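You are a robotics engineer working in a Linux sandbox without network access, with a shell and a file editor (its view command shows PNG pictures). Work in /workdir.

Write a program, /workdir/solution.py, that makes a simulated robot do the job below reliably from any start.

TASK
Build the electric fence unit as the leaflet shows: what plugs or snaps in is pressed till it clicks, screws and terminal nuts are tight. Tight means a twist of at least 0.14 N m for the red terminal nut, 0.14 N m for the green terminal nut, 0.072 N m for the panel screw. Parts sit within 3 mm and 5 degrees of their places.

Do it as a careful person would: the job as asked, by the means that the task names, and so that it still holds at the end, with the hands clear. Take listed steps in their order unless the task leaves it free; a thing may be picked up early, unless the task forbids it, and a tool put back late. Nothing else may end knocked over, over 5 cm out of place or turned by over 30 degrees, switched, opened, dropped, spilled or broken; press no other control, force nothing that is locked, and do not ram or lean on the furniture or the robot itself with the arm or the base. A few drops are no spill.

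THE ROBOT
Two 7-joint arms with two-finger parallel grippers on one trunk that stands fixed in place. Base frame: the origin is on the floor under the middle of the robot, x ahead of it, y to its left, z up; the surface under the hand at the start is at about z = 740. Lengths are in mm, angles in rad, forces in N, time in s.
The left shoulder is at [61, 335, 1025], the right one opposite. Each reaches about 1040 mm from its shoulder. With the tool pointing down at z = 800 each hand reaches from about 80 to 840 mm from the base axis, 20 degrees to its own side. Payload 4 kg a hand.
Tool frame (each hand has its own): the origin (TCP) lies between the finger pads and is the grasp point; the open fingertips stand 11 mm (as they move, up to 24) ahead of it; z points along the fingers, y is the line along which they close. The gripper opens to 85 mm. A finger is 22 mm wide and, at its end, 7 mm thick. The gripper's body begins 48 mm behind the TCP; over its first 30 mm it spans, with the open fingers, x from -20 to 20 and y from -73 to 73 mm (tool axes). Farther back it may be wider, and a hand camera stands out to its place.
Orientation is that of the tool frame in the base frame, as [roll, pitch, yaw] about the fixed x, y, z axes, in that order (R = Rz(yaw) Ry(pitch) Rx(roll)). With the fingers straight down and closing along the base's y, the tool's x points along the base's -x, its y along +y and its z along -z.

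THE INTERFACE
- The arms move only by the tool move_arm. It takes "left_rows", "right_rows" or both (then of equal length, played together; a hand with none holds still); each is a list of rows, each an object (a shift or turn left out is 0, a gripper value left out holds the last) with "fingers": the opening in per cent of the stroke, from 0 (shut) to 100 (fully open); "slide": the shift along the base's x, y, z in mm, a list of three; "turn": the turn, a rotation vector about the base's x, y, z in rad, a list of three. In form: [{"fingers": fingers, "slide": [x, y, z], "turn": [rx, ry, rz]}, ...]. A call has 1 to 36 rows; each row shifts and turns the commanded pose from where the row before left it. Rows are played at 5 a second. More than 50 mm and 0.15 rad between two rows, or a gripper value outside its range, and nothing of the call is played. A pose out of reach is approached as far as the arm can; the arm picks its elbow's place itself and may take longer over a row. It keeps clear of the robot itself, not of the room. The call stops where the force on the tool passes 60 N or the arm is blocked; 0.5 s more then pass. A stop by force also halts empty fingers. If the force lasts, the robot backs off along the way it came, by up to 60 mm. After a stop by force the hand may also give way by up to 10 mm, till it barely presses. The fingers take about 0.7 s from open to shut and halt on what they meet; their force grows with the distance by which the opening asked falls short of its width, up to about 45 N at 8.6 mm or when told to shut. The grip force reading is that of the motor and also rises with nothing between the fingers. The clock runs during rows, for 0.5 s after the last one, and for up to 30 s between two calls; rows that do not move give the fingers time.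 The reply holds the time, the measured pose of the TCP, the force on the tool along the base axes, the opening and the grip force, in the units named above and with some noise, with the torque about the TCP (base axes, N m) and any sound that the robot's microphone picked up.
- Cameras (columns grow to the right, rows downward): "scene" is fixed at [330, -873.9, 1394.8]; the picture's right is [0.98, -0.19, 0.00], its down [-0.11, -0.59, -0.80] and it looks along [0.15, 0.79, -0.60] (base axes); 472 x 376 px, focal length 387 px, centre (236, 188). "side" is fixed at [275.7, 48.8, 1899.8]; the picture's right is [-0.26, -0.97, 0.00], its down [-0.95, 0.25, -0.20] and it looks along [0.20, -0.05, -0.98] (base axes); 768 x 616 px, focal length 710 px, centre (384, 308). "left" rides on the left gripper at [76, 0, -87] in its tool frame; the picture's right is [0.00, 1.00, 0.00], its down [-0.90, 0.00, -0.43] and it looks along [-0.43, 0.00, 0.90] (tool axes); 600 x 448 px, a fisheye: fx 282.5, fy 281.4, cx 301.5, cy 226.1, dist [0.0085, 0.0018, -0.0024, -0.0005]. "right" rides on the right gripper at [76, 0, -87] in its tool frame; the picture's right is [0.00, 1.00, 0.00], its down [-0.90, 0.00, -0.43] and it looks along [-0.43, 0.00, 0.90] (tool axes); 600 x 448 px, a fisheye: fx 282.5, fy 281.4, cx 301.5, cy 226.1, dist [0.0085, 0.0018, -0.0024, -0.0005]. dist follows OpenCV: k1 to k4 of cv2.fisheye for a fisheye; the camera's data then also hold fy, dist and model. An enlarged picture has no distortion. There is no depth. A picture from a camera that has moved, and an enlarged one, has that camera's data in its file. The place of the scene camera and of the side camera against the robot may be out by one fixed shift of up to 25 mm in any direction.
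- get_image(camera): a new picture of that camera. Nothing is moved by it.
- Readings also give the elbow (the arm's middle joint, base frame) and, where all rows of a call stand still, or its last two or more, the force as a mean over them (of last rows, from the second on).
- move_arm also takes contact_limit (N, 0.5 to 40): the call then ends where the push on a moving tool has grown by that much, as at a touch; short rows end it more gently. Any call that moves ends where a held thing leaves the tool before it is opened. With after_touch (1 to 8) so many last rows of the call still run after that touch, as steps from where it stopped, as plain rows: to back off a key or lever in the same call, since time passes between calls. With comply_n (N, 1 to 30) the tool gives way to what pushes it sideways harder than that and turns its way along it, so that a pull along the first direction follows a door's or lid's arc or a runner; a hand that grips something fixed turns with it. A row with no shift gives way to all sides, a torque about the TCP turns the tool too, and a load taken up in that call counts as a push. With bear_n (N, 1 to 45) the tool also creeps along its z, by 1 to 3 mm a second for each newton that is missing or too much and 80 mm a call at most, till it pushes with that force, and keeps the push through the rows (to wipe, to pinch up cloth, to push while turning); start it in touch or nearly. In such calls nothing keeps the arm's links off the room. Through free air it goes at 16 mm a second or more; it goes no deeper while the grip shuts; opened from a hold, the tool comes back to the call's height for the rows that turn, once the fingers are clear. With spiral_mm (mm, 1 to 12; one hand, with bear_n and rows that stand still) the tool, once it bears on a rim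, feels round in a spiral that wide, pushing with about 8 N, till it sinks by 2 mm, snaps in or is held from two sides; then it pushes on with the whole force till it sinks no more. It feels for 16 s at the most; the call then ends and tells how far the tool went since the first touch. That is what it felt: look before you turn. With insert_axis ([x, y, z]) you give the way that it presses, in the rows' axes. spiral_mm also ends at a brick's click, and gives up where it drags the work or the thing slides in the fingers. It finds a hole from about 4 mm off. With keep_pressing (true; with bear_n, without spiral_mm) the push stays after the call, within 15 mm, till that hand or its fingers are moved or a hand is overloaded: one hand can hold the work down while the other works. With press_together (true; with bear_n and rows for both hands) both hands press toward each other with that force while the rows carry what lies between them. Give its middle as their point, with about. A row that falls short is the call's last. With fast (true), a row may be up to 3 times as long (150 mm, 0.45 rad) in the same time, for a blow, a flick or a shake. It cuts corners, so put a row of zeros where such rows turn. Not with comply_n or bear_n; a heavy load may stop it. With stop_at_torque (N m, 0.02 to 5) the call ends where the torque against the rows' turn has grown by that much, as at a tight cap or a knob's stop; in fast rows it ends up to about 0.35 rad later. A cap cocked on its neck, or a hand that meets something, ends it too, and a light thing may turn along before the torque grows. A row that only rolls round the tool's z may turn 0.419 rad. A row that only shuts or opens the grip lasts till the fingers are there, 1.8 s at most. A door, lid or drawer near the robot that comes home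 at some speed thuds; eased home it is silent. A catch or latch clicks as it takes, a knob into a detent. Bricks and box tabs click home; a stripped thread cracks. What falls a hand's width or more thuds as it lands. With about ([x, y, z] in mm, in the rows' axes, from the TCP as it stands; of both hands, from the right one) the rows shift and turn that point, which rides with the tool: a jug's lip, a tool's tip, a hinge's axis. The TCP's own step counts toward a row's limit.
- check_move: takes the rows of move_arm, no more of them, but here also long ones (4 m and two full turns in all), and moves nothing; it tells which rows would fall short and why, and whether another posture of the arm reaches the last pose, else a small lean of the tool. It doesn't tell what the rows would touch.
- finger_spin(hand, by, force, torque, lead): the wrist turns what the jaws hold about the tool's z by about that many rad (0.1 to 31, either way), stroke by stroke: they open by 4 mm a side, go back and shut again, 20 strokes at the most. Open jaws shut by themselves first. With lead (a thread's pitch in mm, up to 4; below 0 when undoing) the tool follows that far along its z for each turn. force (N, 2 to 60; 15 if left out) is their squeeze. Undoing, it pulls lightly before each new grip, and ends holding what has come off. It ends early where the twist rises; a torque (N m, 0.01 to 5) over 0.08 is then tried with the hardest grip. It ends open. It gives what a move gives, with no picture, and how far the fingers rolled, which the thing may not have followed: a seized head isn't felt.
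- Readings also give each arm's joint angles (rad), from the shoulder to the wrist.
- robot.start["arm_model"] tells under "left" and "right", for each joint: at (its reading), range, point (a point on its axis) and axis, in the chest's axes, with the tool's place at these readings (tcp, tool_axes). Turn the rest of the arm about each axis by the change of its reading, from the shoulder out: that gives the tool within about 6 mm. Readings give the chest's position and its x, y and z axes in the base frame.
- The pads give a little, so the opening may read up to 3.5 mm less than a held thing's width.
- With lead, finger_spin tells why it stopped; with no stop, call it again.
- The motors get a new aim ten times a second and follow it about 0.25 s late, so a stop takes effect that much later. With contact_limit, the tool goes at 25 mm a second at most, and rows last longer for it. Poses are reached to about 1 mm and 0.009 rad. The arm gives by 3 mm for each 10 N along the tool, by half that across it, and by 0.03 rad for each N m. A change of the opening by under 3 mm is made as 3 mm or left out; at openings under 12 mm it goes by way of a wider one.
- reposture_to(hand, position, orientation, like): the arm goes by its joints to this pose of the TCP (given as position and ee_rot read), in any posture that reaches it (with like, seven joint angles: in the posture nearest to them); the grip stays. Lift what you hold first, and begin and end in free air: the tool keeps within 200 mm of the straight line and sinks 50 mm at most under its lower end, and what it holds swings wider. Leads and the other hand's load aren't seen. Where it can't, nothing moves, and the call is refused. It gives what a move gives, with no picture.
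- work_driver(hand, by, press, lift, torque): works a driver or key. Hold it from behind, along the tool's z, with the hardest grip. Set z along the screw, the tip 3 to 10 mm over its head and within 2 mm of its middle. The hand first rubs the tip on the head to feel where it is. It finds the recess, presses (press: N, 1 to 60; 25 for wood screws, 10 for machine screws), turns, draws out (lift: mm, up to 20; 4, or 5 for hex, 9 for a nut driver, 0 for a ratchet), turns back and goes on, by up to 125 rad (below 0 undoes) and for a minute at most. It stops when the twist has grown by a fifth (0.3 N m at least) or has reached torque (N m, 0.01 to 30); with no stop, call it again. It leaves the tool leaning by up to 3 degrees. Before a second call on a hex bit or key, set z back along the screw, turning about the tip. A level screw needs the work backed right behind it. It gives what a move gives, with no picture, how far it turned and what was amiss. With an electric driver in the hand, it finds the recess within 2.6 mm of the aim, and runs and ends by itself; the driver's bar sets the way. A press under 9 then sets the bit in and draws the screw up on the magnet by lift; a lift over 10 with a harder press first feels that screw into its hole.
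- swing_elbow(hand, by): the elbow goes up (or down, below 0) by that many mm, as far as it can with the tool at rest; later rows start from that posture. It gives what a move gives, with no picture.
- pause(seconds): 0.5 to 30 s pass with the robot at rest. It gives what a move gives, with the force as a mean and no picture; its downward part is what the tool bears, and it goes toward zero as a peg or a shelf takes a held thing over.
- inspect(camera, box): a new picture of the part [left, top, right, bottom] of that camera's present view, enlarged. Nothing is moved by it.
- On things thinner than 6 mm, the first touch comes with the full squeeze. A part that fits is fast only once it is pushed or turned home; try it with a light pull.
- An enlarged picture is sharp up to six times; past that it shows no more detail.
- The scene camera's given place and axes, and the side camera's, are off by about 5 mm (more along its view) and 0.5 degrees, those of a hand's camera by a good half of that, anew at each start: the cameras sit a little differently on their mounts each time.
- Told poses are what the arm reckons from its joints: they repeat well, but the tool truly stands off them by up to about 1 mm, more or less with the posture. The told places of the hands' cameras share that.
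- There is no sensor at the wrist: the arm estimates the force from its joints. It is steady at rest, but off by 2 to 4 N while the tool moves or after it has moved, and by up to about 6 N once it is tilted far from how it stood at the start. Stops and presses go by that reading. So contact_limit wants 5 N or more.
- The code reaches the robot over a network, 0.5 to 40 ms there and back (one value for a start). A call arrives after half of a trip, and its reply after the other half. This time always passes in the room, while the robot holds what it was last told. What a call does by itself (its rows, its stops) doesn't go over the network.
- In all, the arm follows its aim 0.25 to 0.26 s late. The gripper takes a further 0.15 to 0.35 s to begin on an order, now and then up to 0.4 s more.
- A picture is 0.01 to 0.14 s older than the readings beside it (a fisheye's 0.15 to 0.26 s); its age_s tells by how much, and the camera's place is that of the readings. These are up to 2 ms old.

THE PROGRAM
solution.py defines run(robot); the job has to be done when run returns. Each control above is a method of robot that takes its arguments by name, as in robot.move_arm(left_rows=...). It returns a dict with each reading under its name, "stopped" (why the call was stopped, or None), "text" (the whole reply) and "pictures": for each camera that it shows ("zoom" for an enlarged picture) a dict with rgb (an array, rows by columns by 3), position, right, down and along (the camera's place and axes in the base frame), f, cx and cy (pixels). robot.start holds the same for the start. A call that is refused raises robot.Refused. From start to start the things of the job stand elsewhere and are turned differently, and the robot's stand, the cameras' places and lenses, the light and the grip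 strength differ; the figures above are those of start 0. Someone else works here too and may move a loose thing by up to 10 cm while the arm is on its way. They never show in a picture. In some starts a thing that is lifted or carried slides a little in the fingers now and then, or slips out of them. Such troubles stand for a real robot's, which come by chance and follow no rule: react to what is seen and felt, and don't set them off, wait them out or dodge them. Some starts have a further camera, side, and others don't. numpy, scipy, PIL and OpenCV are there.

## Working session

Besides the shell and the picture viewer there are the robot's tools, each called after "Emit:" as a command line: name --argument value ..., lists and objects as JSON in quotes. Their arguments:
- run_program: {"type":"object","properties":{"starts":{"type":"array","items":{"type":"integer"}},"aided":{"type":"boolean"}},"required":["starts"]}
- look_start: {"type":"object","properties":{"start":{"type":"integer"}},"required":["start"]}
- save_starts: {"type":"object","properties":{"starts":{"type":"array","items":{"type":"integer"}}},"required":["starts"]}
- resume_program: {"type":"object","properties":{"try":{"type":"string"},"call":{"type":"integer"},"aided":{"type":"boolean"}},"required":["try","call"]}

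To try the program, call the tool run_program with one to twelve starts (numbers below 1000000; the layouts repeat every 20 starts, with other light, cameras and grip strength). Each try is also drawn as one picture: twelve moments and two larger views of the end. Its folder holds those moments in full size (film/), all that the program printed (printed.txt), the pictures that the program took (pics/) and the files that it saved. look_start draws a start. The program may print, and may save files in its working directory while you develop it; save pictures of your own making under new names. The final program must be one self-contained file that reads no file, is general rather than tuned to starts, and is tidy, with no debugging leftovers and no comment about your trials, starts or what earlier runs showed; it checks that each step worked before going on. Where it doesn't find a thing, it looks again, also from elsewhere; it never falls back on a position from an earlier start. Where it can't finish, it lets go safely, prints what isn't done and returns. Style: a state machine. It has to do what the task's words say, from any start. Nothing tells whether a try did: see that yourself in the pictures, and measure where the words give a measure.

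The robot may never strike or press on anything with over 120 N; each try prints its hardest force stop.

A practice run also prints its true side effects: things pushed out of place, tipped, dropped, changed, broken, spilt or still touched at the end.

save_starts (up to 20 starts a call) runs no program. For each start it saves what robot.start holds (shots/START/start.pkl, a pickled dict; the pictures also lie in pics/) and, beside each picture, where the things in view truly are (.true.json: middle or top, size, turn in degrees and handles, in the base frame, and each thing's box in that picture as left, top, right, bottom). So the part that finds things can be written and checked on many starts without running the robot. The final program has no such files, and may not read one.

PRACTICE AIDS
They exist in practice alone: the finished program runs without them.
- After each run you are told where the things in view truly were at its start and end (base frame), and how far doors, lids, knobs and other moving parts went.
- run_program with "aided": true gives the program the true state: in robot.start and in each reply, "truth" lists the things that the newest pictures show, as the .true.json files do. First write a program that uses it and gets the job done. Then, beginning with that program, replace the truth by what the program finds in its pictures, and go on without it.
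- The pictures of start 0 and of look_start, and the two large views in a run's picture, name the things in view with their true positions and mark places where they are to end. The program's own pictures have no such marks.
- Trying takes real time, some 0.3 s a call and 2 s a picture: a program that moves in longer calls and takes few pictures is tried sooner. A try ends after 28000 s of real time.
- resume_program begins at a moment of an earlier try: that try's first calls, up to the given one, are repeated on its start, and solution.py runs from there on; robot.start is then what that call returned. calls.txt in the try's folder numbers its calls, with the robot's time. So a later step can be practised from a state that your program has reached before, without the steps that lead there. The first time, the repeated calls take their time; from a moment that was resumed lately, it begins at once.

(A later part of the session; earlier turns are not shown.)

```bash
cd /workdir; cat src/s60_bench.py src/s70_plan.py
```

```text
# ----------------------------------------------------------------------------
# What stands where on the table
# ----------------------------------------------------------------------------

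MAP_CORNER = np.array([0.0, -1000.0])
MAP_SHAPE = (1200, 2000)
CELL = 4
CELLS = MAP_CORNER + CELL * (np.moveaxis(np.indices((MAP_SHAPE[0] // CELL, MAP_SHAPE[1] // CELL)), 0, -1) + 0.5)


def fill_hull(image, places, value):
    """Fills the convex hull of some (column, row) places."""
    corners = np.round(8 * np.clip(places, -4000, 4000)).astype(np.int32)
    cv2.fillConvexPoly(image, cv2.convexHull(corners), value, shift=3)


def silhouettes(view):
    """For each solid that stands in a view's way: its colour, the height of its top and its pixels."""
    for model, T in view.blockers:
        for solid in model.solids:
            corners = carry(T, solid.corners)
            if view.lens.shows(view.project(corners), -300).any():
                shape = np.zeros(view.lens.size[::-1], np.uint8)
                fill_hull(shape, view.project(corners), 1)
                yield solid.colour, corners[:, 2].max(), shape


def read_view(view):
    """For each pixel: down to which height over the table its line of sight is known to be free (255: none),
    and whether it shows something unknown."""
    ground = view.mask("ground")
    free, known = np.where(ground, 0, 255).astype(np.uint8), np.zeros(ground.shape, np.uint8)
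    for colour, top, shape in silhouettes(view):
        known |= shape
        shown = (shape > 0) if colour == "any" else (shape > 0) & (view.mask(colour) | ground)
        free[shown] = np.maximum(free[shown] % 255, int(np.clip(top - TABLE, 0, 254)))
    return cv2.dilate(free, np.ones((3, 3))), (cv2.dilate(known, np.ones((7, 7))) == 0) & ~ground


def read_strays(view, kind):
    """For each pixel: 1 where it shows something stray in a kind's colours, -1 where it cannot show that kind, else 0.
    On white, grey things stand out only by being darker or bluer than what is round them."""
    def patch(mm):
        return np.ones((int(mm / view.mm_per_pixel(view.on_level(view.lens.centre, TABLE + RIM))) | 1,) * 2, np.uint8)

    soft = cv2.medianBlur(view.image.rgb, len(patch(2.6))).astype(np.float32) + 4
    value, tint = soft.max(2), np.log(soft[..., 2] / soft[..., 0])
    white = view.mask("white") & (value > 0.7 * cv2.morphologyEx(value, cv2.MORPH_CLOSE, patch(34)))
    white &= tint < np.median(np.r_[0, tint[white]]) + 0.05
    own, known = view.mask(*kind.colours) & ~white, view.mask("ground") | white
    plain = known.copy()
    for colour, _, shape in silhouettes(view):
        if colour != "white":
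            known |= (cv2.dilate(shape, patch(4)) > 0) & (colour == "any" or view.mask(colour))
    stray = cv2.morphologyEx((own & ~known).astype(np.uint8), cv2.MORPH_OPEN, patch(1.5))
    stray = ndimage.binary_fill_holes(cv2.morphologyEx(stray, cv2.MORPH_CLOSE, patch(4)))
    return np.where(stray, 1, np.where(plain | (known & ~own), -1, 0))


def strays(views, kind, housing):
    """(fullness, middle) for the lumps of space, in or on the unit, in which the views show something stray in a kind's
    colours. The fullness, from 0 to 1, tells how far such a lump fills that kind's size."""
    cell, readings = max(kind.size.mean() / 10, 1.5), [read_strays(view, kind) for view in views]
    x, y, z = np.arange(-95, 95, cell), np.arange(-130, 130, cell), np.arange(FLOOR, RIM + 50, cell)
    filled = np.zeros((len(x), len(y), len(z)), np.float32)
    for k, level in enumerate(z):
        points = carry(housing, np.stack(np.meshgrid(x, y, [level], indexing="ij"), -1)[:, :, 0])
        votes = np.array([reading[view.index(view.project(points))] for view, reading in zip(views, readings)])
        likely = (votes > 0).sum(0) >= 2
        votes = votes[:, likely] * np.array([view.open_to(points[likely], 1.5) for view in views])
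        filled[likely, k] = ((votes > 0).sum(0) >= 2) & (votes >= 0).all(0)
    side = round(sum(solid.volume for solid in kind.model.solids) ** (1 / 3) / cell)
    fullness = ndimage.uniform_filter(filled, side, mode="constant")
    depth = ndimage.gaussian_filter(filled, side / 2, mode="constant")
    peaks = (depth == ndimage.maximum_filter(depth, 2 * side + 1)) & (fullness > 0.25)
    return [(fullness[i, j, k], carry(housing, (x[i], y[j], z[k]))) for i, j, k in np.argwhere(peaks)]


def scan_ground(views, placed):
    """For each cell: whether it is bare green table, and how high something unknown may stand on it. An unknown
    thing is what shows in the pictures, is none of the placed things, and that no view sees past."""
    readings = [(view, *read_view(view.behind(placed))) for view in views]

    def votes(cells, z):
        points = np.column_stack([CELLS[cells], np.full(cells.sum(), z)])
        counts = np.zeros((len(points), 3), int)
        for view, free, strange in readings:
            uv = view.project(points)
            at = view.index(uv)
            counts += np.stack([view.has_colour("table", uv), free[at] < z - TABLE, strange[at]], 1) & view.lens.shows(uv)[:, None]
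        maps = np.zeros((3, *cells.shape), int)
        maps[:, cells] = counts.T
        return maps

    green = (votes(np.ones(CELLS.shape[:2], bool), TABLE)[0] >= 2).astype(np.uint8)
    table = np.zeros_like(green)
    fill_hull(table, np.argwhere(cv2.morphologyEx(green, cv2.MORPH_OPEN, np.ones((5, 5))))[:, ::-1], 1)
    heights = np.full(table.shape, TABLE, np.float32)
    cells = cv2.dilate(cv2.erode(table, np.ones((7, 7))), np.ones((1, 101))) > 0
    for z in (4, 10, 16, 22, 28, 36, 46, 58, 70, 85, 100, 115):
        _, past, strange = votes(cells, TABLE + z)
        filled = (past == 0) & (strange >= 2)
        heights[filled] = TABLE + (1.1 * z + 4 if z < 115 else 300)
        if z <= 10:
            table[strange >= np.maximum(past, 2)] = 0
        if z >= 22:
            cells = cv2.dilate(filled.astype(np.uint8), np.ones((3, 3))) > 0
    return table, np.minimum(heights, TABLE + standing_limit(heights > TABLE))


def standing_limit(footprints):
    """How high things with these footprints can stand: by their thickness, and leaning back from their fronts."""
    solid = ndimage.binary_fill_holes(ndimage.binary_closing(footprints, np.ones((3, 3))) | footprints)
    labels, count = ndimage.label(solid)
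    thickness = np.r_[0, ndimage.maximum(ndimage.distance_transform_edt(solid), labels, np.arange(1, count + 1))]
    rows = np.arange(len(solid))[:, None]
    from_front = rows - np.maximum.accumulate(np.where(solid, 0, rows), 0)
    return np.minimum(20 + 2.5 * CELL * thickness[labels], 32 + 2 * CELL * from_front).astype(np.float32)


class Relief:
    """The height of all that stands on the table, for each square millimetre, in tenths of a millimetre."""

    def __init__(self, placed, unknown):
        heights = np.full(MAP_SHAPE, 10 * TABLE, np.int16)
        pieces = [carry(T, solid.corners) for model, T in placed for solid in model.solids]
        for corners in sorted(pieces, key=lambda corners: corners[:, 2].max()):
            fill_hull(heights, (corners[:, :2] - MAP_CORNER)[:, ::-1], round(10 * corners[:, 2].max()))
        self.widened = {0: np.maximum(heights, (10 * unknown).astype(np.int16).repeat(CELL, 0).repeat(CELL, 1))}

    def over(self, points, margin):
        """How far the things within `margin` of some points stand over them, at the most."""
        if margin not in self.widened:
            disc = cv2.getStructuringElement(cv2.MORPH_ELLIPSE, (2 * margin + 1,) * 2)
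            self.widened[margin] = cv2.dilate(self.widened[0], disc)
        i, j = np.clip(np.round(points[:, :2] - MAP_CORNER), 0, np.subtract(MAP_SHAPE, 1)).astype(int).T
        return float((self.widened[margin][i, j] / 10 - points[:, 2]).max())


class Part:
    """A part that lies loose. It is not `sure` while it may have fallen over unseen, and `askew` on top of other things."""

    def __init__(self, kind, T, sure):
        self.kind, self.pose, self.sure, self.askew = kind, T, sure, False

    @property
    def middle(self):
        return carry(self.pose, self.kind.model.middle)

    @property
    def fallen(self):
        return lean_of(self.pose) > 0.5


class Bench:
    """The housing, the parts that are fitted (in its frame), the loose parts and all the rest."""

    def __init__(self):
        self.housing = None
        self.fitted = [(HOUSING, np.eye(4))]
        self.loose = []
        self.false_leads = []       # (kind, place) for the sightings that a close look has not borne out
        self.rack = None
        self.slots = {}             # for each fuse, its pose in the rack
        self.table = np.zeros(CELLS.shape[:2], np.uint8)
        self.unknown = np.full(CELLS.shape[:2], TABLE, np.float32)
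        self.clutter = np.zeros(CELLS.shape[:2], bool)

    def seat_of(self, kind):
        return next(T for other, T in self.fitted if other is kind)

    def pose_of(self, kind):
        return self.housing @ self.seat_of(kind)

    def unit(self):
        """(model, pose) for the housing and all that is fitted to it."""
        return [] if self.housing is None else [(kind.model, self.housing @ T) for kind, T in self.fitted]

    def is_over_unit(self, point):
        return (np.abs(carry(inverse(self.housing), point)[:2]) < (90, 125)).all()

    def placed(self, without=None):
        """(model, pose) for all the known things."""
        loose = [(part.kind.model, part.pose) for part in self.loose if part is not without]
        return self.unit() + loose + ([] if self.rack is None else [(RACK, self.rack)])

    def around(self, part):
        """The known things that may hide a part."""
        return [(model, T) for model, T in self.placed(part) if model.gap(carry(inverse(T), [part.middle]))[0] < 100]

    def relief(self, without=None, caution=1.0):
        """The relief without one loose part. The heights of the unknown things are upper bounds;
        for the low ones among them, `caution` is the share of that bound to reckon with."""
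        labels, _ = ndimage.label(self.unknown > TABLE)
        tall = np.isin(labels, labels[self.unknown > TABLE + 130])
        return Relief(self.placed(without), TABLE + (self.unknown - TABLE) * np.where(tall, 1, caution))

    def doubt(self, kind, T):
        """What speaks against a sighting: something else has stood there from the start, or it has proved false before."""
        middle = carry(T, kind.model.middle)
        i, j = np.clip((middle[:2] - MAP_CORNER) // CELL, 0, np.subtract(self.clutter.shape, 1)).astype(int)
        in_vain = sum(other is kind and np.linalg.norm(place - middle) < 12 for other, place in self.false_leads)
        return 0.2 * self.clutter[i, j] + 0.12 * in_vain

    def find_parts(self, views, wanted, fallen):
        """Adds the missing parts that show in the views. `wanted` lists a kind for each part that is yet to be fitted."""
        def missing(kind):
            return wanted.count(kind) > sum(part.kind is kind for part in self.loose)

        views = [view.behind(self.unit()) for view in views]
        if missing(PANEL):
            T, share = find_white_box(views, PANEL.model, (178, 248), PANEL_TOP)
            if share > 0.4:
                self.loose.append(Part(PANEL, T, True))
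        views = [view.behind([(PANEL.model, part.pose) for part in self.loose if part.kind is PANEL]) for view in views]
        kinds = [kind for kind in dict.fromkeys(wanted) if missing(kind) and kind is not PANEL]
        found = sightings(views, kinds, fallen)
        for kind in kinds if fallen else ():
            found += [(0.2 + fullness / 2, kind, pose(middle - kind.model.middle)) for fullness, middle in strays(views, kind, self.housing)]
        found = [(score - self.doubt(kind, T), Part(kind, T, not fallen)) for score, kind, T in found]
        for score, part in sorted(found, key=lambda one: -one[0]):
            taken = not self.is_over_unit(part.middle) and any(model.gap(carry(inverse(T), [part.middle]))[0] < 2.5 for model, T in self.placed())
            #D note('sighting', part.kind.name, part.middle, round(lean_of(part.pose) / DEG), round(score, 2), 'doubt', self.doubt(part.kind, part.pose), 'taken' if taken else '') if fallen else None
            if score > 0.3 and missing(part.kind) and not taken:
                self.loose.append(part)
                #D note('stock', part.kind.name, part.pose[:3, 3], round(yaw_of(part.pose) / DEG), round(lean_of(part.pose) / DEG), round(score, 2))
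        self.note_slots()

    def note_slots(self):
        """Notes where the fuses stand in their rack, and so the rack."""
        for part in self.loose:
            if part.kind.stand and part.sure and not (part.fallen or part.askew):
                self.slots[part.kind] = part.pose
        if YELLOW_FUSE in self.slots:
            self.rack = shifted(self.slots[YELLOW_FUSE], -RACK_SLOT * UP)

    def take_stock(self, views, wide_views, wanted):
        """Notes all that a survey's views show. Once the table has been surveyed, parts may also have fallen over."""
        for part in list(self.loose):
            if part.kind is PANEL or examine([view.behind(self.unit()) for view in views], part.kind, part.pose)[1] < 0.3:
                self.loose.remove(part)
        again = self.table.any()
        self.find_parts(views, wanted, again)
        self.table, self.unknown = scan_ground(views + wide_views, self.placed())
        self.clutter = self.clutter if again else self.unknown > TABLE

    def free_spots(self, relief, radius):
        """(place, room) for places on the green table that have more room round them than `radius`."""
        clear = (relief.widened[0][::CELL, ::CELL] <= 10 * (TABLE + 1)) & (self.table > 0)
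        room = CELL * cv2.distanceTransform(clear.astype(np.uint8), cv2.DIST_L2, 3)[::5, ::5]
        return list(zip(CELLS[::5, ::5][room > radius], room[room > radius]))
# ----------------------------------------------------------------------------
# Choosing a hand and a grasp
# ----------------------------------------------------------------------------

TOP_PITCHES = (0, 6, -6, 12, -12, 20, -20, 30, -30, 40, -40)
SIDE_PITCHES = (180, *(sign * pitch for pitch in (35, 45, 55, 70, 90, 125, 135, 145) for sign in (1, -1)))
OPEN_TO_TAKE = 8.0
OPEN_TO_LEAVE = 5.0
STOPOVER_COST = 15.0
# Room beside the hand, room under it, and what it costs to have no more than that.
MARGINS = ((6, 3.0, 0.0), (3, 2.0, 1.5), (1, 1.0, 5.0))


def clearance_cost(relief, T, opening):
    """The cost of how near the hand, at pose T, comes to the things beside it; None where it hits them."""
    points, behind = gripper_points(opening)
    points = carry(T, points)
    for beside, under, cost in MARGINS:
        if relief.over(points - np.where(behind, under, 0.4)[:, None] * UP, beside) <= 0:
            return cost
    return None


def opening_for(tool, width, more):
    """How far to open round a part; the further, the more the closing line slopes, as the hand comes straight down."""
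    return min(width + more + 2 * round(15 * abs(tool[2, 1])), STROKE)


class Grasp:
    """The tool's pose in a part's frame, and the width between the pads. In a `rough` grasp the part
    may turn or slip between them."""

    def __init__(self, tool, width, cost, rough):
        self.tool, self.width, self.cost, self.rough = tool, width, cost, rough

    def fits(self, opening):
        return 2 < opening < self.width + 4 if self.rough else -4 < opening - self.width < 2.5

    def is_like(self, other):
        return np.allclose(self.tool[:3, :3], other.tool[:3, :3], atol=0.12) and np.allclose(self.tool[:3, 3], other.tool[:3, 3], atol=2.5)


def vary_grip(kind, grip, pitches, offsets, cost, lying=None):
    """The grasps that a grip allows at which nothing but the pads touches the part. The grip is in the part's frame;
    or it is a rough one, in the frame in which the part has the pose `lying`."""
    rough = lying is not None
    frame = (inverse(lying) if rough else np.eye(4)) @ pose(grip.point)
    flips = (0, math.pi) if kind.symmetry == 1 or rough else (0,)
    for (rank, depth), pitch, offset, flip in itertools.product(enumerate(grip.depths), pitches, offsets, flips):
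        tool = (frame @ flat_pose(0, 0, 0, grip.heading - math.pi / 2 + flip) @ pose(turn=(0, pitch * DEG, 0))
                @ POINTING_DOWN @ pose((offset, 0, depth - tip_length(grip.width))))
        gaps = [kind.model.gap(carry(tool, gripper_points(grip.width + more)[0])).min() for more in (3, OPEN_TO_TAKE)]
        if gaps[0] > 0.8 and gaps[1] > 1.5:
            yield Grasp(tool, grip.width, cost + 0.8 * rank + (offset / 5.5) ** 2, rough)


@functools.lru_cache(None)
def top_grasps(kind, thorough=False):
    """The usual grasps from above; or many more, for a part that stands in a tight place."""
    pitches, offsets = (range(-54, 55, 3), (0, 5, -5, 9, -9)) if thorough else (TOP_PITCHES, (0, 6, -6))
    return [grasp for choice, grip in enumerate(kind.grips) for grasp in vary_grip(kind, grip, pitches, offsets, 0.5 * choice + thorough)]


def rough_grasps(kind, T):
    """Grasps from above, at any heading, for a part that lies anyhow at T: good enough to lift it out. The best
    ones close on it where it is narrow, and reach down to where it no longer widens."""
    points, middle, grasps = carry(T, kind.model.edge_points(2.0)), carry(T, kind.model.middle)[:2], []
    headings = np.arange(12) * math.pi / 12
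    ways = np.stack([np.cos(headings), np.sin(headings)], 1)
    places = (points[:, :2] - middle) @ ways.T
    spans = np.ptp(places, axis=0)
    for rank, depth in enumerate(np.minimum(np.ptp(points[:, 2]) * np.array([0.8, 0.6, 0.4, 0.25]), (20, 14, 9, 6))):
        tips = points[:, 2].max() - depth
        for heading, way, span, upper in zip(headings, ways, spans, places[points[:, 2] > tips - 0.5].T):
            grip = Grip(heading, round(np.ptp(upper)), tips + 3, (3,), middle + way * (upper.min() + upper.max()) / 2)
            cost = 0.8 * rank + 10 * (1 - grip.width / span) + 8 * math.log(span / spans.min())
            if 3 < grip.width < STROKE - OPEN_TO_TAKE:
                grasps += vary_grip(kind, grip, range(-48, 49, 4), (0, 7, -7), cost, T)
    return grasps


@functools.lru_cache(None)
def side_grasps(kind):
    """Grasps at the waist, across the way in which the part has fallen, by which it can be tipped up again.
    A thin part lies so low that slanting fingers reach it only with their corners."""
    depths, offsets, pitches = (7, 4, 2), (0, 4, -4, 7, -7), SIDE_PITCHES
    if kind.size.min() < 8:
        depths, offsets, pitches = (4, 1.4), (0, 9.6, -9.6), (*SIDE_PITCHES, 25, -25)
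    grips = [Grip(heading + math.pi / 2, round(kind.size[int(heading == X)], 1), kind.waist, depths) for heading in kind.headings]
    return [grasp for grip in grips for grasp in vary_grip(kind, grip, pitches, offsets, 1)]


class Plan:
    """Which hand takes a part by which grasp, from which pose of it to which, for which step."""

    def __init__(self, hand, grasp, start, goal, step, cost):
        self.hand, self.grasp, self.start, self.goal, self.step, self.cost = hand, grasp, start, goal, step, cost

    def route(self):
        """The tool's way, roughly, from where it is now."""
        hand, poses = self.hand, []
        last, yaw = hand.pose, hand.yaw
        for T in (self.start @ self.grasp.tool, self.goal @ self.grasp.tool):
            above = hand.within_reach(shifted(T, 100 * UP))
            poses += hand.path(last, above, yaw, hand.winding(above))[::-1][::4][::-1] + [T, above]
            last, yaw = above, hand.winding(above)
        return poses


def plans_between(starts, goals, step=None):
    """The plans that join two sets of holds, the best first."""
    plans = [Plan(*key, start, goals[key][1], step, key[1].cost + cost + goals[key][0])
             for key, (cost, start) in starts.items() if key in goals]
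    return sorted(plans, key=lambda plan: plan.cost)


def cost_between(starts, goals):
    return min((key[1].cost + cost + goals[key][0] for key, (cost, _) in starts.items() if key in goals), default=math.inf)


class Planner:
    """Finds the ways to bring a loose part to its seat. `dislike` gives an added cost for a hand and a grasp."""

    def __init__(self, hands, bench, part, caution, dislike):
        self.hands, self.bench, self.part, self.kind, self.dislike = hands, bench, part, part.kind, dislike
        self.relief = bench.relief(part, caution)

    def holds(self, T, grasps, more=OPEN_TO_TAKE, lift=20.0, steepest=66.0, roll=0.1, turns=None):
        """The ways to hold the part at pose T and to raise it straight by `lift`: for each (hand, grasp)
        the cost and the pose, of those that are the same for this part, to take it by."""
        found = {}
        for grasp, turn in itertools.product(grasps, turns or self.kind.turns):
            tool = T @ turn @ grasp.tool
            lean = math.acos(min(max(-tool[2, 2], -1), 1)) / DEG
            if abs(tool[2, 1]) > roll or lean > steepest:
                continue
            hands = [hand for hand in self.hands if hand.can_take(tool) and hand.can_take(shifted(tool, lift * UP))]
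            cost = clearance_cost(self.relief, tool, opening_for(tool, grasp.width, more)) if hands else None
            for hand in hands if cost is not None else ():
                strain = (cost + lean / 14 * (1 + (lean / 50) ** 2) + 12 * abs(tool[2, 1])
                          + 0.08 * hand.twist(tool) ** 2 + (hand.stretch(tool) / REACH[1]) ** 8)
                if strain < found.get((hand, grasp), (math.inf,))[0]:
                    found[hand, grasp] = (strain, T @ turn)
        return found

    def takes(self, grasps, turns=None):
        """The ways to take the part from where it lies."""
        holds = self.holds(self.part.pose, grasps, roll=0.45 if self.part.askew else 0.1, turns=turns)
        return {key: (cost + self.dislike(*key), T) for key, (cost, T) in holds.items()}

    def seat_holds(self, step, grasps):
        """The ways to hold the part where it is let go over its seat."""
        found = {}
        for rank, height in enumerate(step.let_go):
            T = shifted(self.bench.pose_of(step.parent) @ step.seat, height * UP)
            holds = self.holds(T, grasps, 0 if step.narrow else OPEN_TO_LEAVE, step.hover - height + 5, step.steepest)
            for key, (cost, goal) in holds.items():
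                if cost + 2.5 * rank < found.get(key, (math.inf,))[0]:
                    found[key] = (cost + 2.5 * rank, goal)
        return found

    def table_steps(self, holds, rests, most):
        """For some free places of the table that a hand of each set of holds reaches well, the best first:
        steps that set the part down there, resting and turned in various ways."""
        def awkwardness(spot, room):
            T = tool_pose((*spot, TABLE + 40))
            return (max(min(abs(hand.stretch(T) - 480) for hand in crew) for crew in crews)
                    + 0.2 * np.linalg.norm(spot - self.bench.housing[:2, 3]) - 3 * self.part.fallen * min(room, 90))

        model, crews, tried = self.kind.model, [{hand for hand, _ in ways} for ways in holds], []
        poses = [flat_pose(0, 0, 0, yaw) @ rest for rest in rests for yaw in self.kind.yaws(rest, math.pi / 4)]
        poses = [shifted(T, carry(T, model.middle) * (-1, -1, 0)) for T in poses]
        outline = model.edge_points(6.0)
        spots = self.bench.free_spots(self.relief, self.kind.size[:2].min() / 2 + 25)
        for spot, _ in sorted(spots, key=lambda spot: awkwardness(*spot)):
            if len(tried) < most and all(np.linalg.norm(spot - other) > 60 for other in tried):
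                seats = [shifted(T, (*spot, 0)) for T in poses]
                steps = [Step(self.kind, None, seat, 0, 25) for seat in seats if self.relief.over(carry(seat, outline), 12) <= 1]
                if steps:
                    tried.append(spot)
                    yield steps

    def stopovers(self, takes, seats, grasps):
        """Plans to free places of the table from which the part can go on to its seat, if need be by being
        tipped further up there. A part that has fallen may be laid on its side, too; a fuse stands only in its slot."""
        rests = [] if self.kind.stand else [flat_pose(0, 0, TABLE)]
        rests += [rest for rest in self.kind.rests if self.part.fallen and abs(lean_of(rest) - math.pi / 2) < 0.3]
        slots = [Step(kind, None, T, 7, 25) for kind, T in self.bench.slots.items() if kind is self.kind and self.part.fallen]
        for steps in self.table_steps([takes, seats], rests, 6):
            steps += slots
            there = {step: self.holds(step.seat, grasps) for step in steps}
            to_go = {step: cost_between(there[step], seats) for step in steps}
            for _ in range(2):
                to_go = {step: min(to_go[step], *(STOPOVER_COST + cost_between(there[step], there[other]) + to_go[other] for other in steps))
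                         for step in steps}
            plans = [plan for step in steps if to_go[step] < math.inf for plan in plans_between(takes, there[step], step)[:2]]
            yield from sorted(plans, key=lambda plan: plan.cost + to_go[plan.step])[:4]

    def to_seat(self, step, thorough):
        """The plans for a step, the best first: to the seat at one go, then by way of a stopover."""
        usual = top_grasps(self.kind) + (side_grasps(self.kind) if self.part.fallen else [])
        takes = self.takes(top_grasps(self.kind, True) if thorough else usual)
        grasps = list(dict.fromkeys([*usual, *(grasp for _, grasp in takes)]))
        seats = self.seat_holds(step, grasps)
        #D note('  holds', len(takes), len(seats), len(plans_between(takes, seats, step)))
        yield from plans_between(takes, seats, step)[:8]
        if takes and seats:
            yield from self.stopovers(takes, seats, grasps)

    def aside(self, grasps, tumble):
        """Plans that take the part by a rough grasp to a free place, and set it down there as it lies; or tipped, to tumble."""
        takes = self.takes(grasps, self.kind.turns[:1])
        takes = {key: takes[key] for key in sorted(takes, key=lambda key: key[1].cost + takes[key][0])[:60]}
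        #D note('  rough', len(grasps), len(takes))
        tips = [(k * math.pi / 4, 0.9) for k in range(8)] if tumble else [(0, 0)]
        rests = [shifted(tipped(self.kind.model, *tip, self.part.pose), (2 + 6 * tumble) * UP) for tip in tips]
        for steps in self.table_steps([takes], rests, 3) if takes else ():
            there = {step: self.holds(step.seat, {grasp for _, grasp in takes}, roll=0.3) for step in steps}
            plans = [plan for step in steps for plan in plans_between(takes, there[step], step)[:2]]
            yield from sorted(plans, key=lambda plan: plan.cost)[:6]


def plans_for(hands, bench, part, step, dislike, bold, tumble):
    """All the plans for a step, in the order in which to try them. In a tight place they take less caution towards
    the things that cannot be made out, and none if `bold`. A part that has no way to its seat is first set aside."""
    planners = [Planner(hands, bench, part, caution, dislike) for caution in (1, 0.6, 0)[:2 + bold]]
    if not (part.askew and part.kind.headings):
        for planner in planners:
            yield from planner.to_seat(step, False)
            if planner is not planners[0] and not part.fallen:
                yield from planner.to_seat(step, True)
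    grasps = rough_grasps(part.kind, part.pose)
    for tip, planner in itertools.product((True, False) if tumble else (False,), planners):
        yield from planner.aside(grasps, tip)


def slant_viewpoints(hands, relief, target, slant):
    """(hand, pose) pairs, the best first, from which a camera has a clear view of a point at about this slant."""
    found = []
    for distance, hand, twist in itertools.product((220, 280, 340), hands, np.arange(-7, 8) * 0.37):
        azimuth = hand.bearing(target) + twist
        T = hand.viewpoint(target, distance, twist, (1.12 - slant) * np.array([-math.sin(azimuth), math.cos(azimuth), 0]), 0.42)
        way = unit(carry(T, hand.mount[:3, 3]) - target)
        if abs(math.asin(way[2]) - slant) < 0.36 * slant and hand.can_take(T):
            sight = target + way * np.arange(15, distance, 3)[:, None]
            if relief.over(sight, 6) < 0 and relief.over(carry(T, gripper_points(STROKE)[0]), 12) < -10:
                found.append((distance / 100 + abs(abs(twist) - 1.7) + hands.index(hand) * 3, hand, T))
    return [(hand, T) for _, hand, T in sorted(found, key=lambda option: option[0])]


def pushing_poses(hands, relief, point):
    """(hand, pose) pairs, the best first, at which the shut fingertips lie on a point and are clear of all else."""
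    found = []
    for hand, twist in itertools.product(hands, np.arange(-10, 11) * 0.26):
        T = tool_pose(point + tip_length(0) * UP, hand.bearing(point) + math.pi + twist)
        T = hand.within_reach(T, point, (REACH[0], REACH[1] - 15))
        cost = clearance_cost(relief, shifted(T, 2 * UP), 0)
        if cost is not None and hand.can_take(T):
            found.append((cost + 20 * np.linalg.norm(yaw_and_lean(T)[1]) + 0.1 * twist ** 2 + hands.index(hand), hand, T))
    return [(hand, T) for _, hand, T in sorted(found, key=lambda option: option[0])]
```

```bash
cd /workdir; ls runs/031_start139 | head -20; tail -c 1500 runs/031_start139/printed.txt; dev/lg 031_start139 500 1400 | cut -c1-190 | head -150
```

```text
calls.txt
film
film.png
log.txt
pics
printed.txt
solution.py
state_0096.6_00.z
state_0161.2_01.z
state_0202.8_02.z
state_0243.7_03.z
state_0276.8_04.z
state_0352.8_05.z
state_0402.2_06.z
state_0446.3_07.z
state_0487.0_08.z
state_0523.3_09.z
state_0566.3_09.z
state_0649.8_09.z
state_0703.5_09.z
carry: the left hand was stopped: stopped in row 22 (left hand): the held thing left the tool; the commanded pose is now the measured one
sight: the screw is not where it was thought to be
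take: the fingers shut to 0.0 mm on the screw
take: the fingers shut to 0.0 mm on the screw
take: the fingers shut to 0.0 mm on the screw
take: the fingers shut to 0.0 mm on the screw
take: the fingers shut to 0.0 mm on the screw
take: the fingers shut to 0.0 mm on the screw
take: the fingers shut to 0.0 mm on the screw
take: the fingers shut to 0.0 mm on the screw
take: the fingers shut to 0.0 mm on the screw
take: the fingers shut to 0.0 mm on the screw
Not fitted: screw, screw, red rocker, black rocker, black rocker, black rocker, knob, lamp, display, red nut, green nut.
502 == take panel
505 == carry panel
510 == align panel
511   in hand [0.   0.8  0.16] raw 0.2 [-0.06  0.32  0.11] 0.9 0.9
512 == insert panel
517   touch -0.1 False
518   pressed 0 -0.2 False [ 0.96  0.23 -0.18]
518 == release panel
522 == secure panel
522 == verify panel
523   verify panel [ 0.53  0.15 -0.62] [ 0.02 -0.06 -0.02] 0.94
523 == choose screw [real 835 cpu 59 MB 500]
523 == sight screw
531   sight [-0.42 -1.85 -0.05] 0.0 lean 0 0.78
531 == prepare screw
531   holds 59 34 31
535   plan left direct  cost 2.5 grasp 0.0 9 lean [-1.58 -5.78  0.  ] [-1.6  -5.83  0.  ]
535 == approach screw
540   hover [0.13 0.34 0.46] 0.0 0.79
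546 == take screw
549 == carry screw
556 SETBACK the left hand was stopped: stopped in row 22 (left hand): the held thing left the tool; the commanded pose is now the measured one
556 == recover screw
560 == search screw
566 sighting screw [653.31 151.75 834.22] 0 0.7 doubt 0.0
566 stock screw [653.31 151.75 826.22] 0 0 0.7
566 sighting screw [650.91 258.26 831.2 ] 0 0.46 doubt 0.0
566 sighting screw [542.83 274.6  748.  ] 180 0.0 doubt 0.0 taken
566 == choose screw [real 888 cpu 65 MB 500]
566 == sight screw
580     askew 111:2.9/0.22 72:2.3/0.18 161:2.1/0.19 151:1.9/0.17 21:1.3/0.09 114:0.7/0.07
580   made out askew 0.47
580   sight [-19.45   1.9   15.97] -13.1 lean 111 0.47
580 == prepare screw
580   rough 6726 60
580   plan left via [522.08 374.51] tilt 111 rough cost 10.5 grasp 5.0 17 lean [ 0. -0.  0.] [0. 0. 0.]
580 == approach screw
602   hidden 0.0
606 == take screw
610 == carry screw
619 == align screw
620   in hand [-7.02  1.38  0.36] raw 3.6 [-0.04  0.01  0.  ] 0.07 0.1
622 == insert screw
623   touch 22.7 False
623 == release screw
625 == sight screw
637     rest 0 score 0.0 edges 358 z 0.0 worth 0.0
637     rest 79 score 0.04 edges 403 z 0.1 worth 0.17
637     rest 79 score 0.03 edges 433 z 0.0 worth 0.16
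637     rest 79 score 0.04 edges 398 z 0.0 worth 0.19
637     rest 79 score 0.04 edges 453 z 0.2 worth 0.18
637     rest 180 score 0.04 edges 511 z 0.0 worth 0.21
637   made out  0.04
637   sight [ 2.48 10.92  4.77] 87.5 lean 179 0.04
637 SETBACK the screw is not where it was thought to be
637 == recover screw
641 == search screw
650 sighting screw [586.44 264.63 841.65] 0 0.57 doubt 0.0
650 stock screw [586.44 264.63 833.65] 0 0 0.57
650 sighting screw [559.09 201.78 831.15] 0 0.4 doubt 0.0
650 sighting screw [559.23 227.28 831.14] 0 0.39 doubt 0.0
650 sighting screw [444.11 155.98 743.85] 79 0.21 doubt 0.0
650 sighting screw [444.97 142.66 743.8 ] 79 0.19 doubt 0.0
650 sighting screw [390.69 524.3  743.78] 79 0.12 doubt 0.0
650 sighting screw [292.87 307.41 743.83] 79 0.1 doubt 0.0
650 sighting screw [386.61 564.81 743.77] 79 0.09 doubt 0.0
650 sighting screw [549.05 275.05 748.  ] 0 0.0 doubt 0.0 taken
650 sighting screw [736.36 274.26 748.  ] 0 0.0 doubt 0.0 taken
650 == choose screw [real 1001 cpu 90 MB 500]
650 == sight screw
664     askew 88:3.3/0.17 94:3.2/0.16 159:2.8/0.13 137:2.7/0.13 47:2.7/0.14 75:2.6/0.13
664   made out askew 0.41
664   sight [ 6.37 -2.28  2.88] -176.1 lean 88 0.41
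664 == prepare screw
664   rough 6838 60
664   plan left via [529.98 382.49] tilt 88 rough cost 0.1 grasp -0.0 10 lean [-0.  0.  0.] [-0.  0.  0.]
664 == approach screw
686   hidden 1.0
692 == take screw
693 SETBACK the fingers shut to 0.0 mm on the screw
693 == recover screw
697 == search screw
704 sighting screw [567.81 152.23 834.16] 0 0.7 doubt 0.0
704 stock screw [567.81 152.23 826.16] 0 0 0.7
704 sighting screw [567.89 167.23 834.16] 0 0.7 doubt 0.0
704 sighting screw [568.02 189.73 834.15] 0 0.7 doubt 0.0
704 sighting screw [570.46  90.72 838.68] 0 0.7 doubt 0.0
704 sighting screw [570.6  114.71 835.68] 0 0.7 doubt 0.0
704 sighting screw [707.84 245.95 837.24] 0 0.7 doubt 0.0
704 sighting screw [707.5  185.95 834.25] 0 0.67 doubt 0.0
704 sighting screw [637.87  73.84 840.23] 0 0.61 doubt 0.0
704 sighting screw [592.01 192.6  867.17] 0 0.57 doubt 0.0
704 sighting screw [609.65 126.5  864.2 ] 0 0.56 doubt 0.0
704 sighting screw [607.94  90.51 865.71] 0 0.51 doubt 0.0
704 sighting screw [624.48  97.92 868.72] 0 0.48 doubt 0.0
704 sighting screw [649.44 264.27 831.19] 0 0.47 doubt 0.0
704 sighting screw [634.42 259.86 834.18] 0 0.45 doubt 0.0
704 sighting screw [607.43 264.51 852.16] 0 0.39 doubt 0.0
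704 sighting screw [581.95 267.65 841.65] 0 0.38 doubt 0.0
704 sighting screw [671.94 264.15 832.71] 0 0.38 doubt 0.0
704 sighting screw [546.51 102.86 864.16] 0 0.33 doubt 0.0
704 sighting screw [506.21  52.57 747.98] 180 0.24 doubt 0.0 taken
704 sighting screw [388.38 542.94 743.83] 79 0.23 doubt 0.0
704 sighting screw [459.04  19.41 743.73] 79 0.11 doubt 0.0
704 sighting screw [579.22 231.72 748.  ] 180 0.0 doubt 0.0
704 sighting screw [735.01 273.8  748.  ] 180 0.0 doubt 0.0 taken
704 sighting screw [593.88 188.44 743.78] 79 0.0 doubt 0.0
704 sighting screw [587.   187.82 743.78] 79 0.0 doubt 0.0
704 sighting screw [581.18 187.89 743.78] 79 0.0 doubt 0.0
704 sighting screw [573.68 187.91 743.78] 79 0.0 doubt 0.0
704 sighting screw [567.6  188.55 743.78] 79 0.0 doubt 0.0
704 == choose screw [real 1096 cpu 123 MB 500]
704 == sight screw
730     askew 91:4.8/0.25 111:3.7/0.18 16:3.5/0.22 90:3.4/0.17 86:3.3/0.17 159:3.1/0.15
730   made out askew 0.5
730   sight [-4.04  4.3  11.95] 0.1 lean 91 0.5
730 == prepare screw
730   rough 7024 60
730   plan left via [514.   382.01] tilt 91 rough cost 0.4 grasp 0.2 9 lean [-0.  0.  0.] [-0.  0.  0.]
730 == approach screw
753   hidden 1.0
756 == take screw
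757 SETBACK the fingers shut to 0.0 mm on the screw
757 == recover screw
761 == search screw
768 sighting screw [566.37 162.74 834.16] 0 0.7 doubt 0.0
768 stock screw [566.37 162.74 826.16] 0 0 0.7
768 sighting screw [566.52 189.74 834.15] 0 0.7 doubt 0.0
768 sighting screw [566.62 207.74 834.15] 0 0.7 doubt 0.0
768 sighting screw [568.94  86.22 837.18] 0 0.7 doubt 0.0
768 sighting screw [571.74  51.71 841.69] 0 0.7 doubt 0.0
768 sighting screw [658.35 249.22 837.2 ] 0 0.7 doubt 0.0
768 sighting screw [702.81 152.97 838.76] 0 0.7 doubt 0.0
768 sighting screw [705.61 116.96 838.77] 0 0.7 doubt 0.0
768 sighting screw [706.98  92.95 837.28] 0 0.7 doubt 0.0
768 sighting screw [709.08 200.94 838.75] 0 0.7 doubt 0.0
768 sighting screw [636.16  36.35 837.24] 0 0.64 doubt 0.0
768 sighting screw [652.71  45.25 832.75] 0 0.64 doubt 0.0
768 sighting screw [573.56 110.2  850.68] 0 0.64 doubt 0.0
768 sighting screw [635.91 259.85 837.18] 0 0.6 doubt 0.0
768 sighting screw [633.37  73.86 834.23] 0 0.57 doubt 0.0
768 sighting screw [562.32 243.76 832.64] 0 0.54 doubt 0.0
768 sighting screw [633.24  51.36 846.24] 0 0.54 doubt 0.0
768 sighting screw [616.77  60.46 868.72] 0 0.53 doubt 0.0
768 sighting screw [630.46  88.88 835.72] 0 0.51 doubt 0.0
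768 sighting screw [595.72  50.08 861.21] 0 0.46 doubt 0.0
768 sighting screw [608.77 237.51 862.67] 0 0.44 doubt 0.0
768 sighting screw [589.99  95.1  831.19] 0 0.44 doubt 0.0
768 sighting screw [668.02 100.67 841.75] 0 0.44 doubt 0.0
768 sighting screw [589.02 194.12 867.17] 0 0.42 doubt 0.0Traceback (most recent call last):
  File "<stdin>", line 7, in <module>
BrokenPipeError: [Errno 32] Broken pipe
```

```bash
cd /workdir; cat src/s50_find.py
```

```text
# ----------------------------------------------------------------------------
# Finding things in pictures
# ----------------------------------------------------------------------------

def render(view, model, T, samples=22, unhidden=False):
    """A grid of pixel places round a model, and the solid that each one shows (-1 for none)."""
    uv = view.project(carry(T, model.corners))
    step = (uv.max(0) - uv.min(0)).max() / samples
    grid = np.stack(np.meshgrid(*(np.arange(a - 3.5 * step, b + 4 * step, step) for a, b in zip(uv.min(0), uv.max(0)))), -1)
    back, ways = inverse(T), view.ray(grid.reshape(-1, 2))
    depth, solid = model.cast(carry(back, view.eye), ways @ back[:3, :3].T)
    shown = np.isfinite(depth)
    if unhidden:
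        shown[shown] = view.open_to(view.eye + depth[shown, None] * ways[shown], -0.5)
    return grid, np.where(shown, solid, -1).reshape(grid.shape[:2])


def colour_match(view, model, grid, solid):
    """0 to 1: how far a rendered model has its colours in the picture."""
    colours = np.array([s.colour for s in model.solids] + ["any"])[solid]
    patches = {colour: grid[colours == colour] for colour in set(colours.ravel()) - {"any"}}
    matches = [view.has_colour(colour, uv).mean() for colour, uv in patches.items()]
    return np.average(matches, weights=[math.sqrt(len(uv)) for uv in patches.values()]) if patches else 0.0


def agreement(view, model, grid, solid):
    """0 to 1: how far a rendered model has its colours in the picture, with bare ground round it."""
    inside = (solid >= 0).astype(np.uint8)
    ring = grid[cv2.dilate(inside, np.ones((7, 7))) > cv2.dilate(inside, np.ones((3, 3)))]
    colours = {model.solids[k].colour for k in np.unique(solid[solid >= 0])} - {"any"}
    alike = np.any([view.has_colour(colour, ring) for colour in colours], 0)
    apart = np.where(view.has_colour("ground", ring), 1, 0.5 * ~alike).mean() if colours else 0.0
    return colour_match(view, model, grid, solid) * (0.2 + 0.8 * apart)


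def clear_views(views, model, T, most=3):
    """The views that show the model best: unhidden, near and from above."""
    corners = carry(T, model.corners[::max(len(model.corners) // 24, 1)])
    centre = carry(T, model.middle)
    rated = [(view.open_to(corners).mean(), view) for view in views]
    best = max([share for share, _ in rated] + [0.5])
    shown = [view for share, view in rated if share >= best - 0.15]
    return sorted(shown, key=lambda view: view.mm_per_pixel(centre) / unit(view.eye - centre)[2])[:most]


def examine(views, kind, T, slack=4.0):
    """Fits a part that lies about at T. Gives its pose and a score from 0 to 1."""
    views = clear_views(views, kind.model, T)
    if not views:
        return T, 0.0
    spin = 0.2 if len(kind.yaws(T, 1)) > 1 else 0
    tilt = 0.004 if lean_of(T) < 0.03 or len(views) < 2 else 0.02
    T = search_pose(views, kind.model, T, (slack, slack, 0, spin))
    T, share = fit_pose(views, kind.model, T, (3, 3, 0.7, tilt, tilt, spin), 1.0)
    colour = np.mean([agreement(view, kind.model, *render(view, kind.model, T)) for view in views])
    return T, colour * math.sqrt(share)


def blobs(view, mask):
    """The middle and the pixels of each separate patch of a mask that lies wholly in the view."""
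    mask = cv2.morphologyEx(mask.astype(np.uint8), cv2.MORPH_OPEN, np.ones((3, 3)))
    mask = cv2.morphologyEx(mask, cv2.MORPH_CLOSE, np.ones((3, 3)))
    count, labels, stats, middles = cv2.connectedComponentsWithStats(mask)
    for k in range(1, count):
        x, y, width, height, area = stats[k]
        if area >= 20 and view.lens.shows(np.array([(x, y), (x + width, y + height)]), 1).all():
            yield middles[k], np.argwhere(labels[y:y + height, x:x + width] == k)[:, ::-1] + (x, y)


def leads(view, kinds):
    """(kind, middle) for the patches that have about a kind's size and colours: of what is not ground,
    of what is neither ground nor white, and of what has the kind's own colours."""
    things = [*blobs(view, ~view.mask("ground")), *blobs(view, ~view.mask("ground", "white"))]
    for kind in kinds:
        small, medium, large = np.sort(kind.size)
        coloured = view.mask(*kind.colours)
        for middle, pixels in [*things, *blobs(view, coloured)]:
            area = len(pixels) * view.mm_per_pixel(view.on_level(middle, TABLE + 15)) ** 2
            if 0.3 * small * medium < area < 2.4 * medium * large and coloured[view.index(pixels)].mean() > 0.5:
                yield kind, middle


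def guess_poses(view, kind, middle, rest):
    """(score, pose) for each turn of a part that rests in a given way, as it would explain a blob; the best first."""
    guesses = []
    for yaw in kind.yaws(rest, math.pi / 8):
        T = flat_pose(0, 0, 0, yaw) @ rest
        centre = carry(T, kind.model.middle)
        T = shifted(T, view.on_level(middle, centre[2]) - centre)
        grid, solid = render(view, kind.model, T, 14)
        off = middle - grid[solid >= 0].mean(0)
        guesses.append((agreement(view, kind.model, grid + off, solid),
                        shifted(T, view.on_level(middle + off, centre[2]) - view.on_level(middle, centre[2]))))
    return sorted(guesses, key=lambda guess: -guess[0])


def settle(views, kind, T):
    """Tries all the ways in which a part that is about at T may rest. Gives the pose that accounts for
    the most edges, and its score."""
    grid, solid = render(views[0], kind.model, T)
    best = (0.0, T, 0.0)
    for rest in kind.rests:
        for _, guess in guess_poses(views[0], kind, grid[solid >= 0].mean(0), rest)[:4]:
            found, score = examine(views, kind, guess, 6.0)
            edges = sum(Outline(view, kind.model, found).expected for view in views)
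            hovering = abs(carry(found, kind.model.corners)[:, 2].min() - carry(rest, kind.model.corners)[:, 2].min())
            worth = score * edges ** 0.25 * math.exp(-max(hovering - 1.5, 0) / 5)
            #D note('    rest', round(lean_of(rest) / DEG), 'score', round(score, 2), 'edges', edges, 'z', round(hovering, 1), 'worth', round(worth, 2))
            best = max(best, (worth, found, score), key=lambda fit: fit[0])
    return best[1:]


def disentangle(views, kind, T):
    """Tries all attitudes for a part that is about at T and may lie askew on other things.
    Gives the pose that accounts for the most edges, and its score."""
    model, slack, fits = kind.model, 4 + kind.size.mean() / 4, []
    grid, solid = render(views[0], model, T)
    for attitude in kind.attitudes():
        rest = shifted(attitude, (carry(T, model.middle) - carry(attitude, model.middle)) * UP)
        for _, guess in guess_poses(views[0], kind, grid[solid >= 0].mean(0), rest)[:4]:
            guess = search_pose(views, model, guess, (slack, slack, slack, 0.2))
            found, share = fit_pose(views, model, guess, (3, 3, 3, 0.15, 0.15, 0.2), slack / 3)
            score = share * np.mean([colour_match(view, model, *render(view, model, found, unhidden=True)) for view in views])
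            fits.append((score * sum(Outline(view, model, found).expected for view in views) ** 0.5, found, score))
    #D note('    askew', *(f'{lean_of(T) / DEG:.0f}:{w:.1f}/{s:.2f}' for w, T, s in sorted(fits, key=lambda fit: -fit[0])[:12:2]))
    return max(fits, key=lambda fit: fit[0])[1:]


def sightings(views, kinds, fallen):
    """(score, kind, pose) for all that looks like one of the kinds, standing, or also fallen over."""
    found, tried = [], []
    steepest_first = sorted(((view, *lead) for view in views for lead in leads(view, kinds)), key=lambda lead: lead[0].ray(lead[2])[2])
    for view, kind, middle in steepest_first:
        place = view.on_level(middle, TABLE + 15)
        earlier = [(seen, at, score) for other, seen, at, score in tried if other is kind and np.linalg.norm(at - place) < 20]
        if len(earlier) >= 5 or any(score > 0.65 or (seen is view and np.linalg.norm(at - place) < 1.5) for seen, at, score in earlier):
            continue
        score, T = max((guess_poses(view, kind, middle, rest)[0] for rest in kind.rests[:None if fallen else 1]),
                       key=lambda guess: guess[0])
        if score > 0.4:
            T, score = examine(views, kind, T)
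            found.append((score, kind, T))
        tried.append((kind, view, place, score))
    return found


def white_rectangles(views, size, z, most=4):
    """Poses, on the table, of the places that look like a white rectangle of this size at height z."""
    cell = 4.0
    points = np.stack(np.meshgrid(np.arange(100, 1100, cell), np.arange(-800, 800, cell), [z], indexing="ij"), -1)[:, :, 0]
    white, seen = np.zeros((2, *points.shape[:2]), np.float32)
    for view in views:
        shown = view.open_to(points.reshape(-1, 3)).reshape(seen.shape)
        white[shown] += view.has_colour("metal", view.project(points[shown])) - 0.5
        seen += shown
    white /= np.maximum(seen, 1)
    a, b = np.meshgrid(*[np.arange(-45, 46) * cell] * 2, indexing="ij")
    yaws = np.arange(0, math.pi, math.pi / 24)
    response = []
    for yaw in yaws:
        out = np.maximum(np.abs(a * math.cos(yaw) + b * math.sin(yaw)) - size[0] / 2,
                         np.abs(b * math.cos(yaw) - a * math.sin(yaw)) - size[1] / 2)
        inner, outer = out < 0, (out >= 0) & (out < 24)
        response.append(cv2.filter2D(white, -1, inner / inner.sum() - outer / outer.sum()))
    response = np.array(response)
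    for _ in range(most):
        k, i, j = np.unravel_index(response.argmax(), response.shape)
        yield flat_pose(*points[i, j, :2], TABLE, yaws[k])
        response[:, max(i - 15, 0):i + 15, max(j - 15, 0):j + 15] = -1


def find_white_box(views, model, size, z):
    """The pose of the housing or the panel, and the share of its edges that shows there."""
    best = (None, 0.0)
    for guess in white_rectangles(views, size, TABLE + z):
        for T in (guess, guess @ flat_pose(0, 0, 0, math.pi)):
            chosen = clear_views(views, model, T)
            if chosen:
                T = search_pose(chosen, model, T, (20, 20, 0, 0.15))
                T, share = fit_pose(chosen, model, T, (4, 4, 4, 0.01, 0.01, 0.02), 3.0)
                shown = np.any([view.open_to(carry(T, rectangle(*size, z))) for view in views], 0).mean()
                best = max(best, (T, share * shown), key=lambda fit: fit[1])
    return best


def calibrate(views, housing):
    """The housing's pose and the camera's mount that make one hand's views of the housing agree,
    and by how many mm the views still differ."""
    rim, mount = pose((0, 0, RIM)), NOMINAL_MOUNT
    for span in ((14, 14, 12, 0.05), (3, 3, 3, 0.01)):
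        seen = []
        for view in views:
            view.camera = view.tool @ mount
            T = search_pose([view], HOUSING.model, housing, span)
            T, _ = fit_pose([view], HOUSING.model, T, (5, 5, 5, 0.02, 0.02, 0.02))
            seen.append(inverse(view.camera) @ T @ rim)

        def unpack(x):
            return flat_pose(x[0], x[1], TABLE + x[2], x[3]), NOMINAL_MOUNT @ pose(x[4:7], x[7:])

        def misses(x):
            T, mount = unpack(x)
            found = [view.tool @ mount @ one for view, one in zip(views, seen)]
            apart = [np.r_[(F - T @ rim)[:3, 3] / 0.4, turn_between(T, F) / 0.002] for F in found]
            return np.r_[np.ravel(apart), x[2] / 0.5, x[4:] / (2, 2, 4, 0.004, 0.004, 0.004)]

        fit = least_squares(misses, np.r_[housing[:2, 3], 0, yaw_of(housing), np.zeros(6)], loss="soft_l1", f_scale=2)
        housing, mount = unpack(fit.x)
    return housing, mount, 0.4 * np.abs(fit.fun[:-7].reshape(-1, 6)[:, :3]).max()


def blade_evidence(view, T):
    """How much better a relay's blade fits a view's edges at pose T than a quarter turn from it."""
    view = view.behind([(RELAY_BODY, T)])
    totals = []
    for turn in (0, math.pi / 2):
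        outline = Outline(view, RELAY_BLADE, T @ flat_pose(0, 0, 0, turn), 2.0, 0.5)
        places = outline.uv[:, None] + np.linspace(-0.4, 0.4, 5)[:, None] / outline.scale * outline.normals[:, None]
        contrast = view.contrast(places, outline.normals[:, None], 1.0).max(1)
        totals.append((contrast / (contrast + 10) - 0.3).sum() * 2 * outline.scale)
    return totals[0] - totals[1]


def fit_in_hand(view, kind, T):
    """The pose of a held part that is thought to be at T, and the share of its edges that shows there. Between
    the pads it can slide and swivel. One camera tells little of how far off a small part is, so that is weighed
    against where it was gripped, and where its weight would have drawn it."""
    model, pads = kind.model, view.tool[:3, [2, 0, 1]]
    fits = [fit_pose([view], model, search_pose([view], model, T, span, pads), (2, 2, 1, 0.02, 0.015, swivel), axes=pads)
            for span, swivel in (((1.5, 3, 1.5, 0), 0.02), ((10, 7, 0, 0.2), 0.05))]
    found, share = fits[int(fits[1][1] > fits[0][1] + 0.07)]
    middle = carry(found, model.middle)
    blur = 0.2 * np.linalg.norm(middle - view.eye) / np.sort(kind.size)[1]
    farther = np.linspace(-8, 8, 161)[:, None] * unit(middle - view.eye)
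    slide = middle + farther - carry(T, model.middle)
    aside, down = np.linalg.norm(slide[:, :2], axis=1), slide[:, 2]
    doubt = ((farther ** 2).sum(1) / blur ** 2 + np.minimum((aside / 0.9) ** 2, 7 + (aside / 4) ** 2)
             + np.minimum((down / 0.6) ** 2, 5 + (down / 5) ** 2))
    #D note('  in hand', slide[doubt.argmin()], 'raw', round(slide[80, 2], 1), turn_between(T, found) / DEG, round(fits[0][1], 2), round(fits[1][1], 2))
    return shifted(found, farther[doubt.argmin()]), share
```

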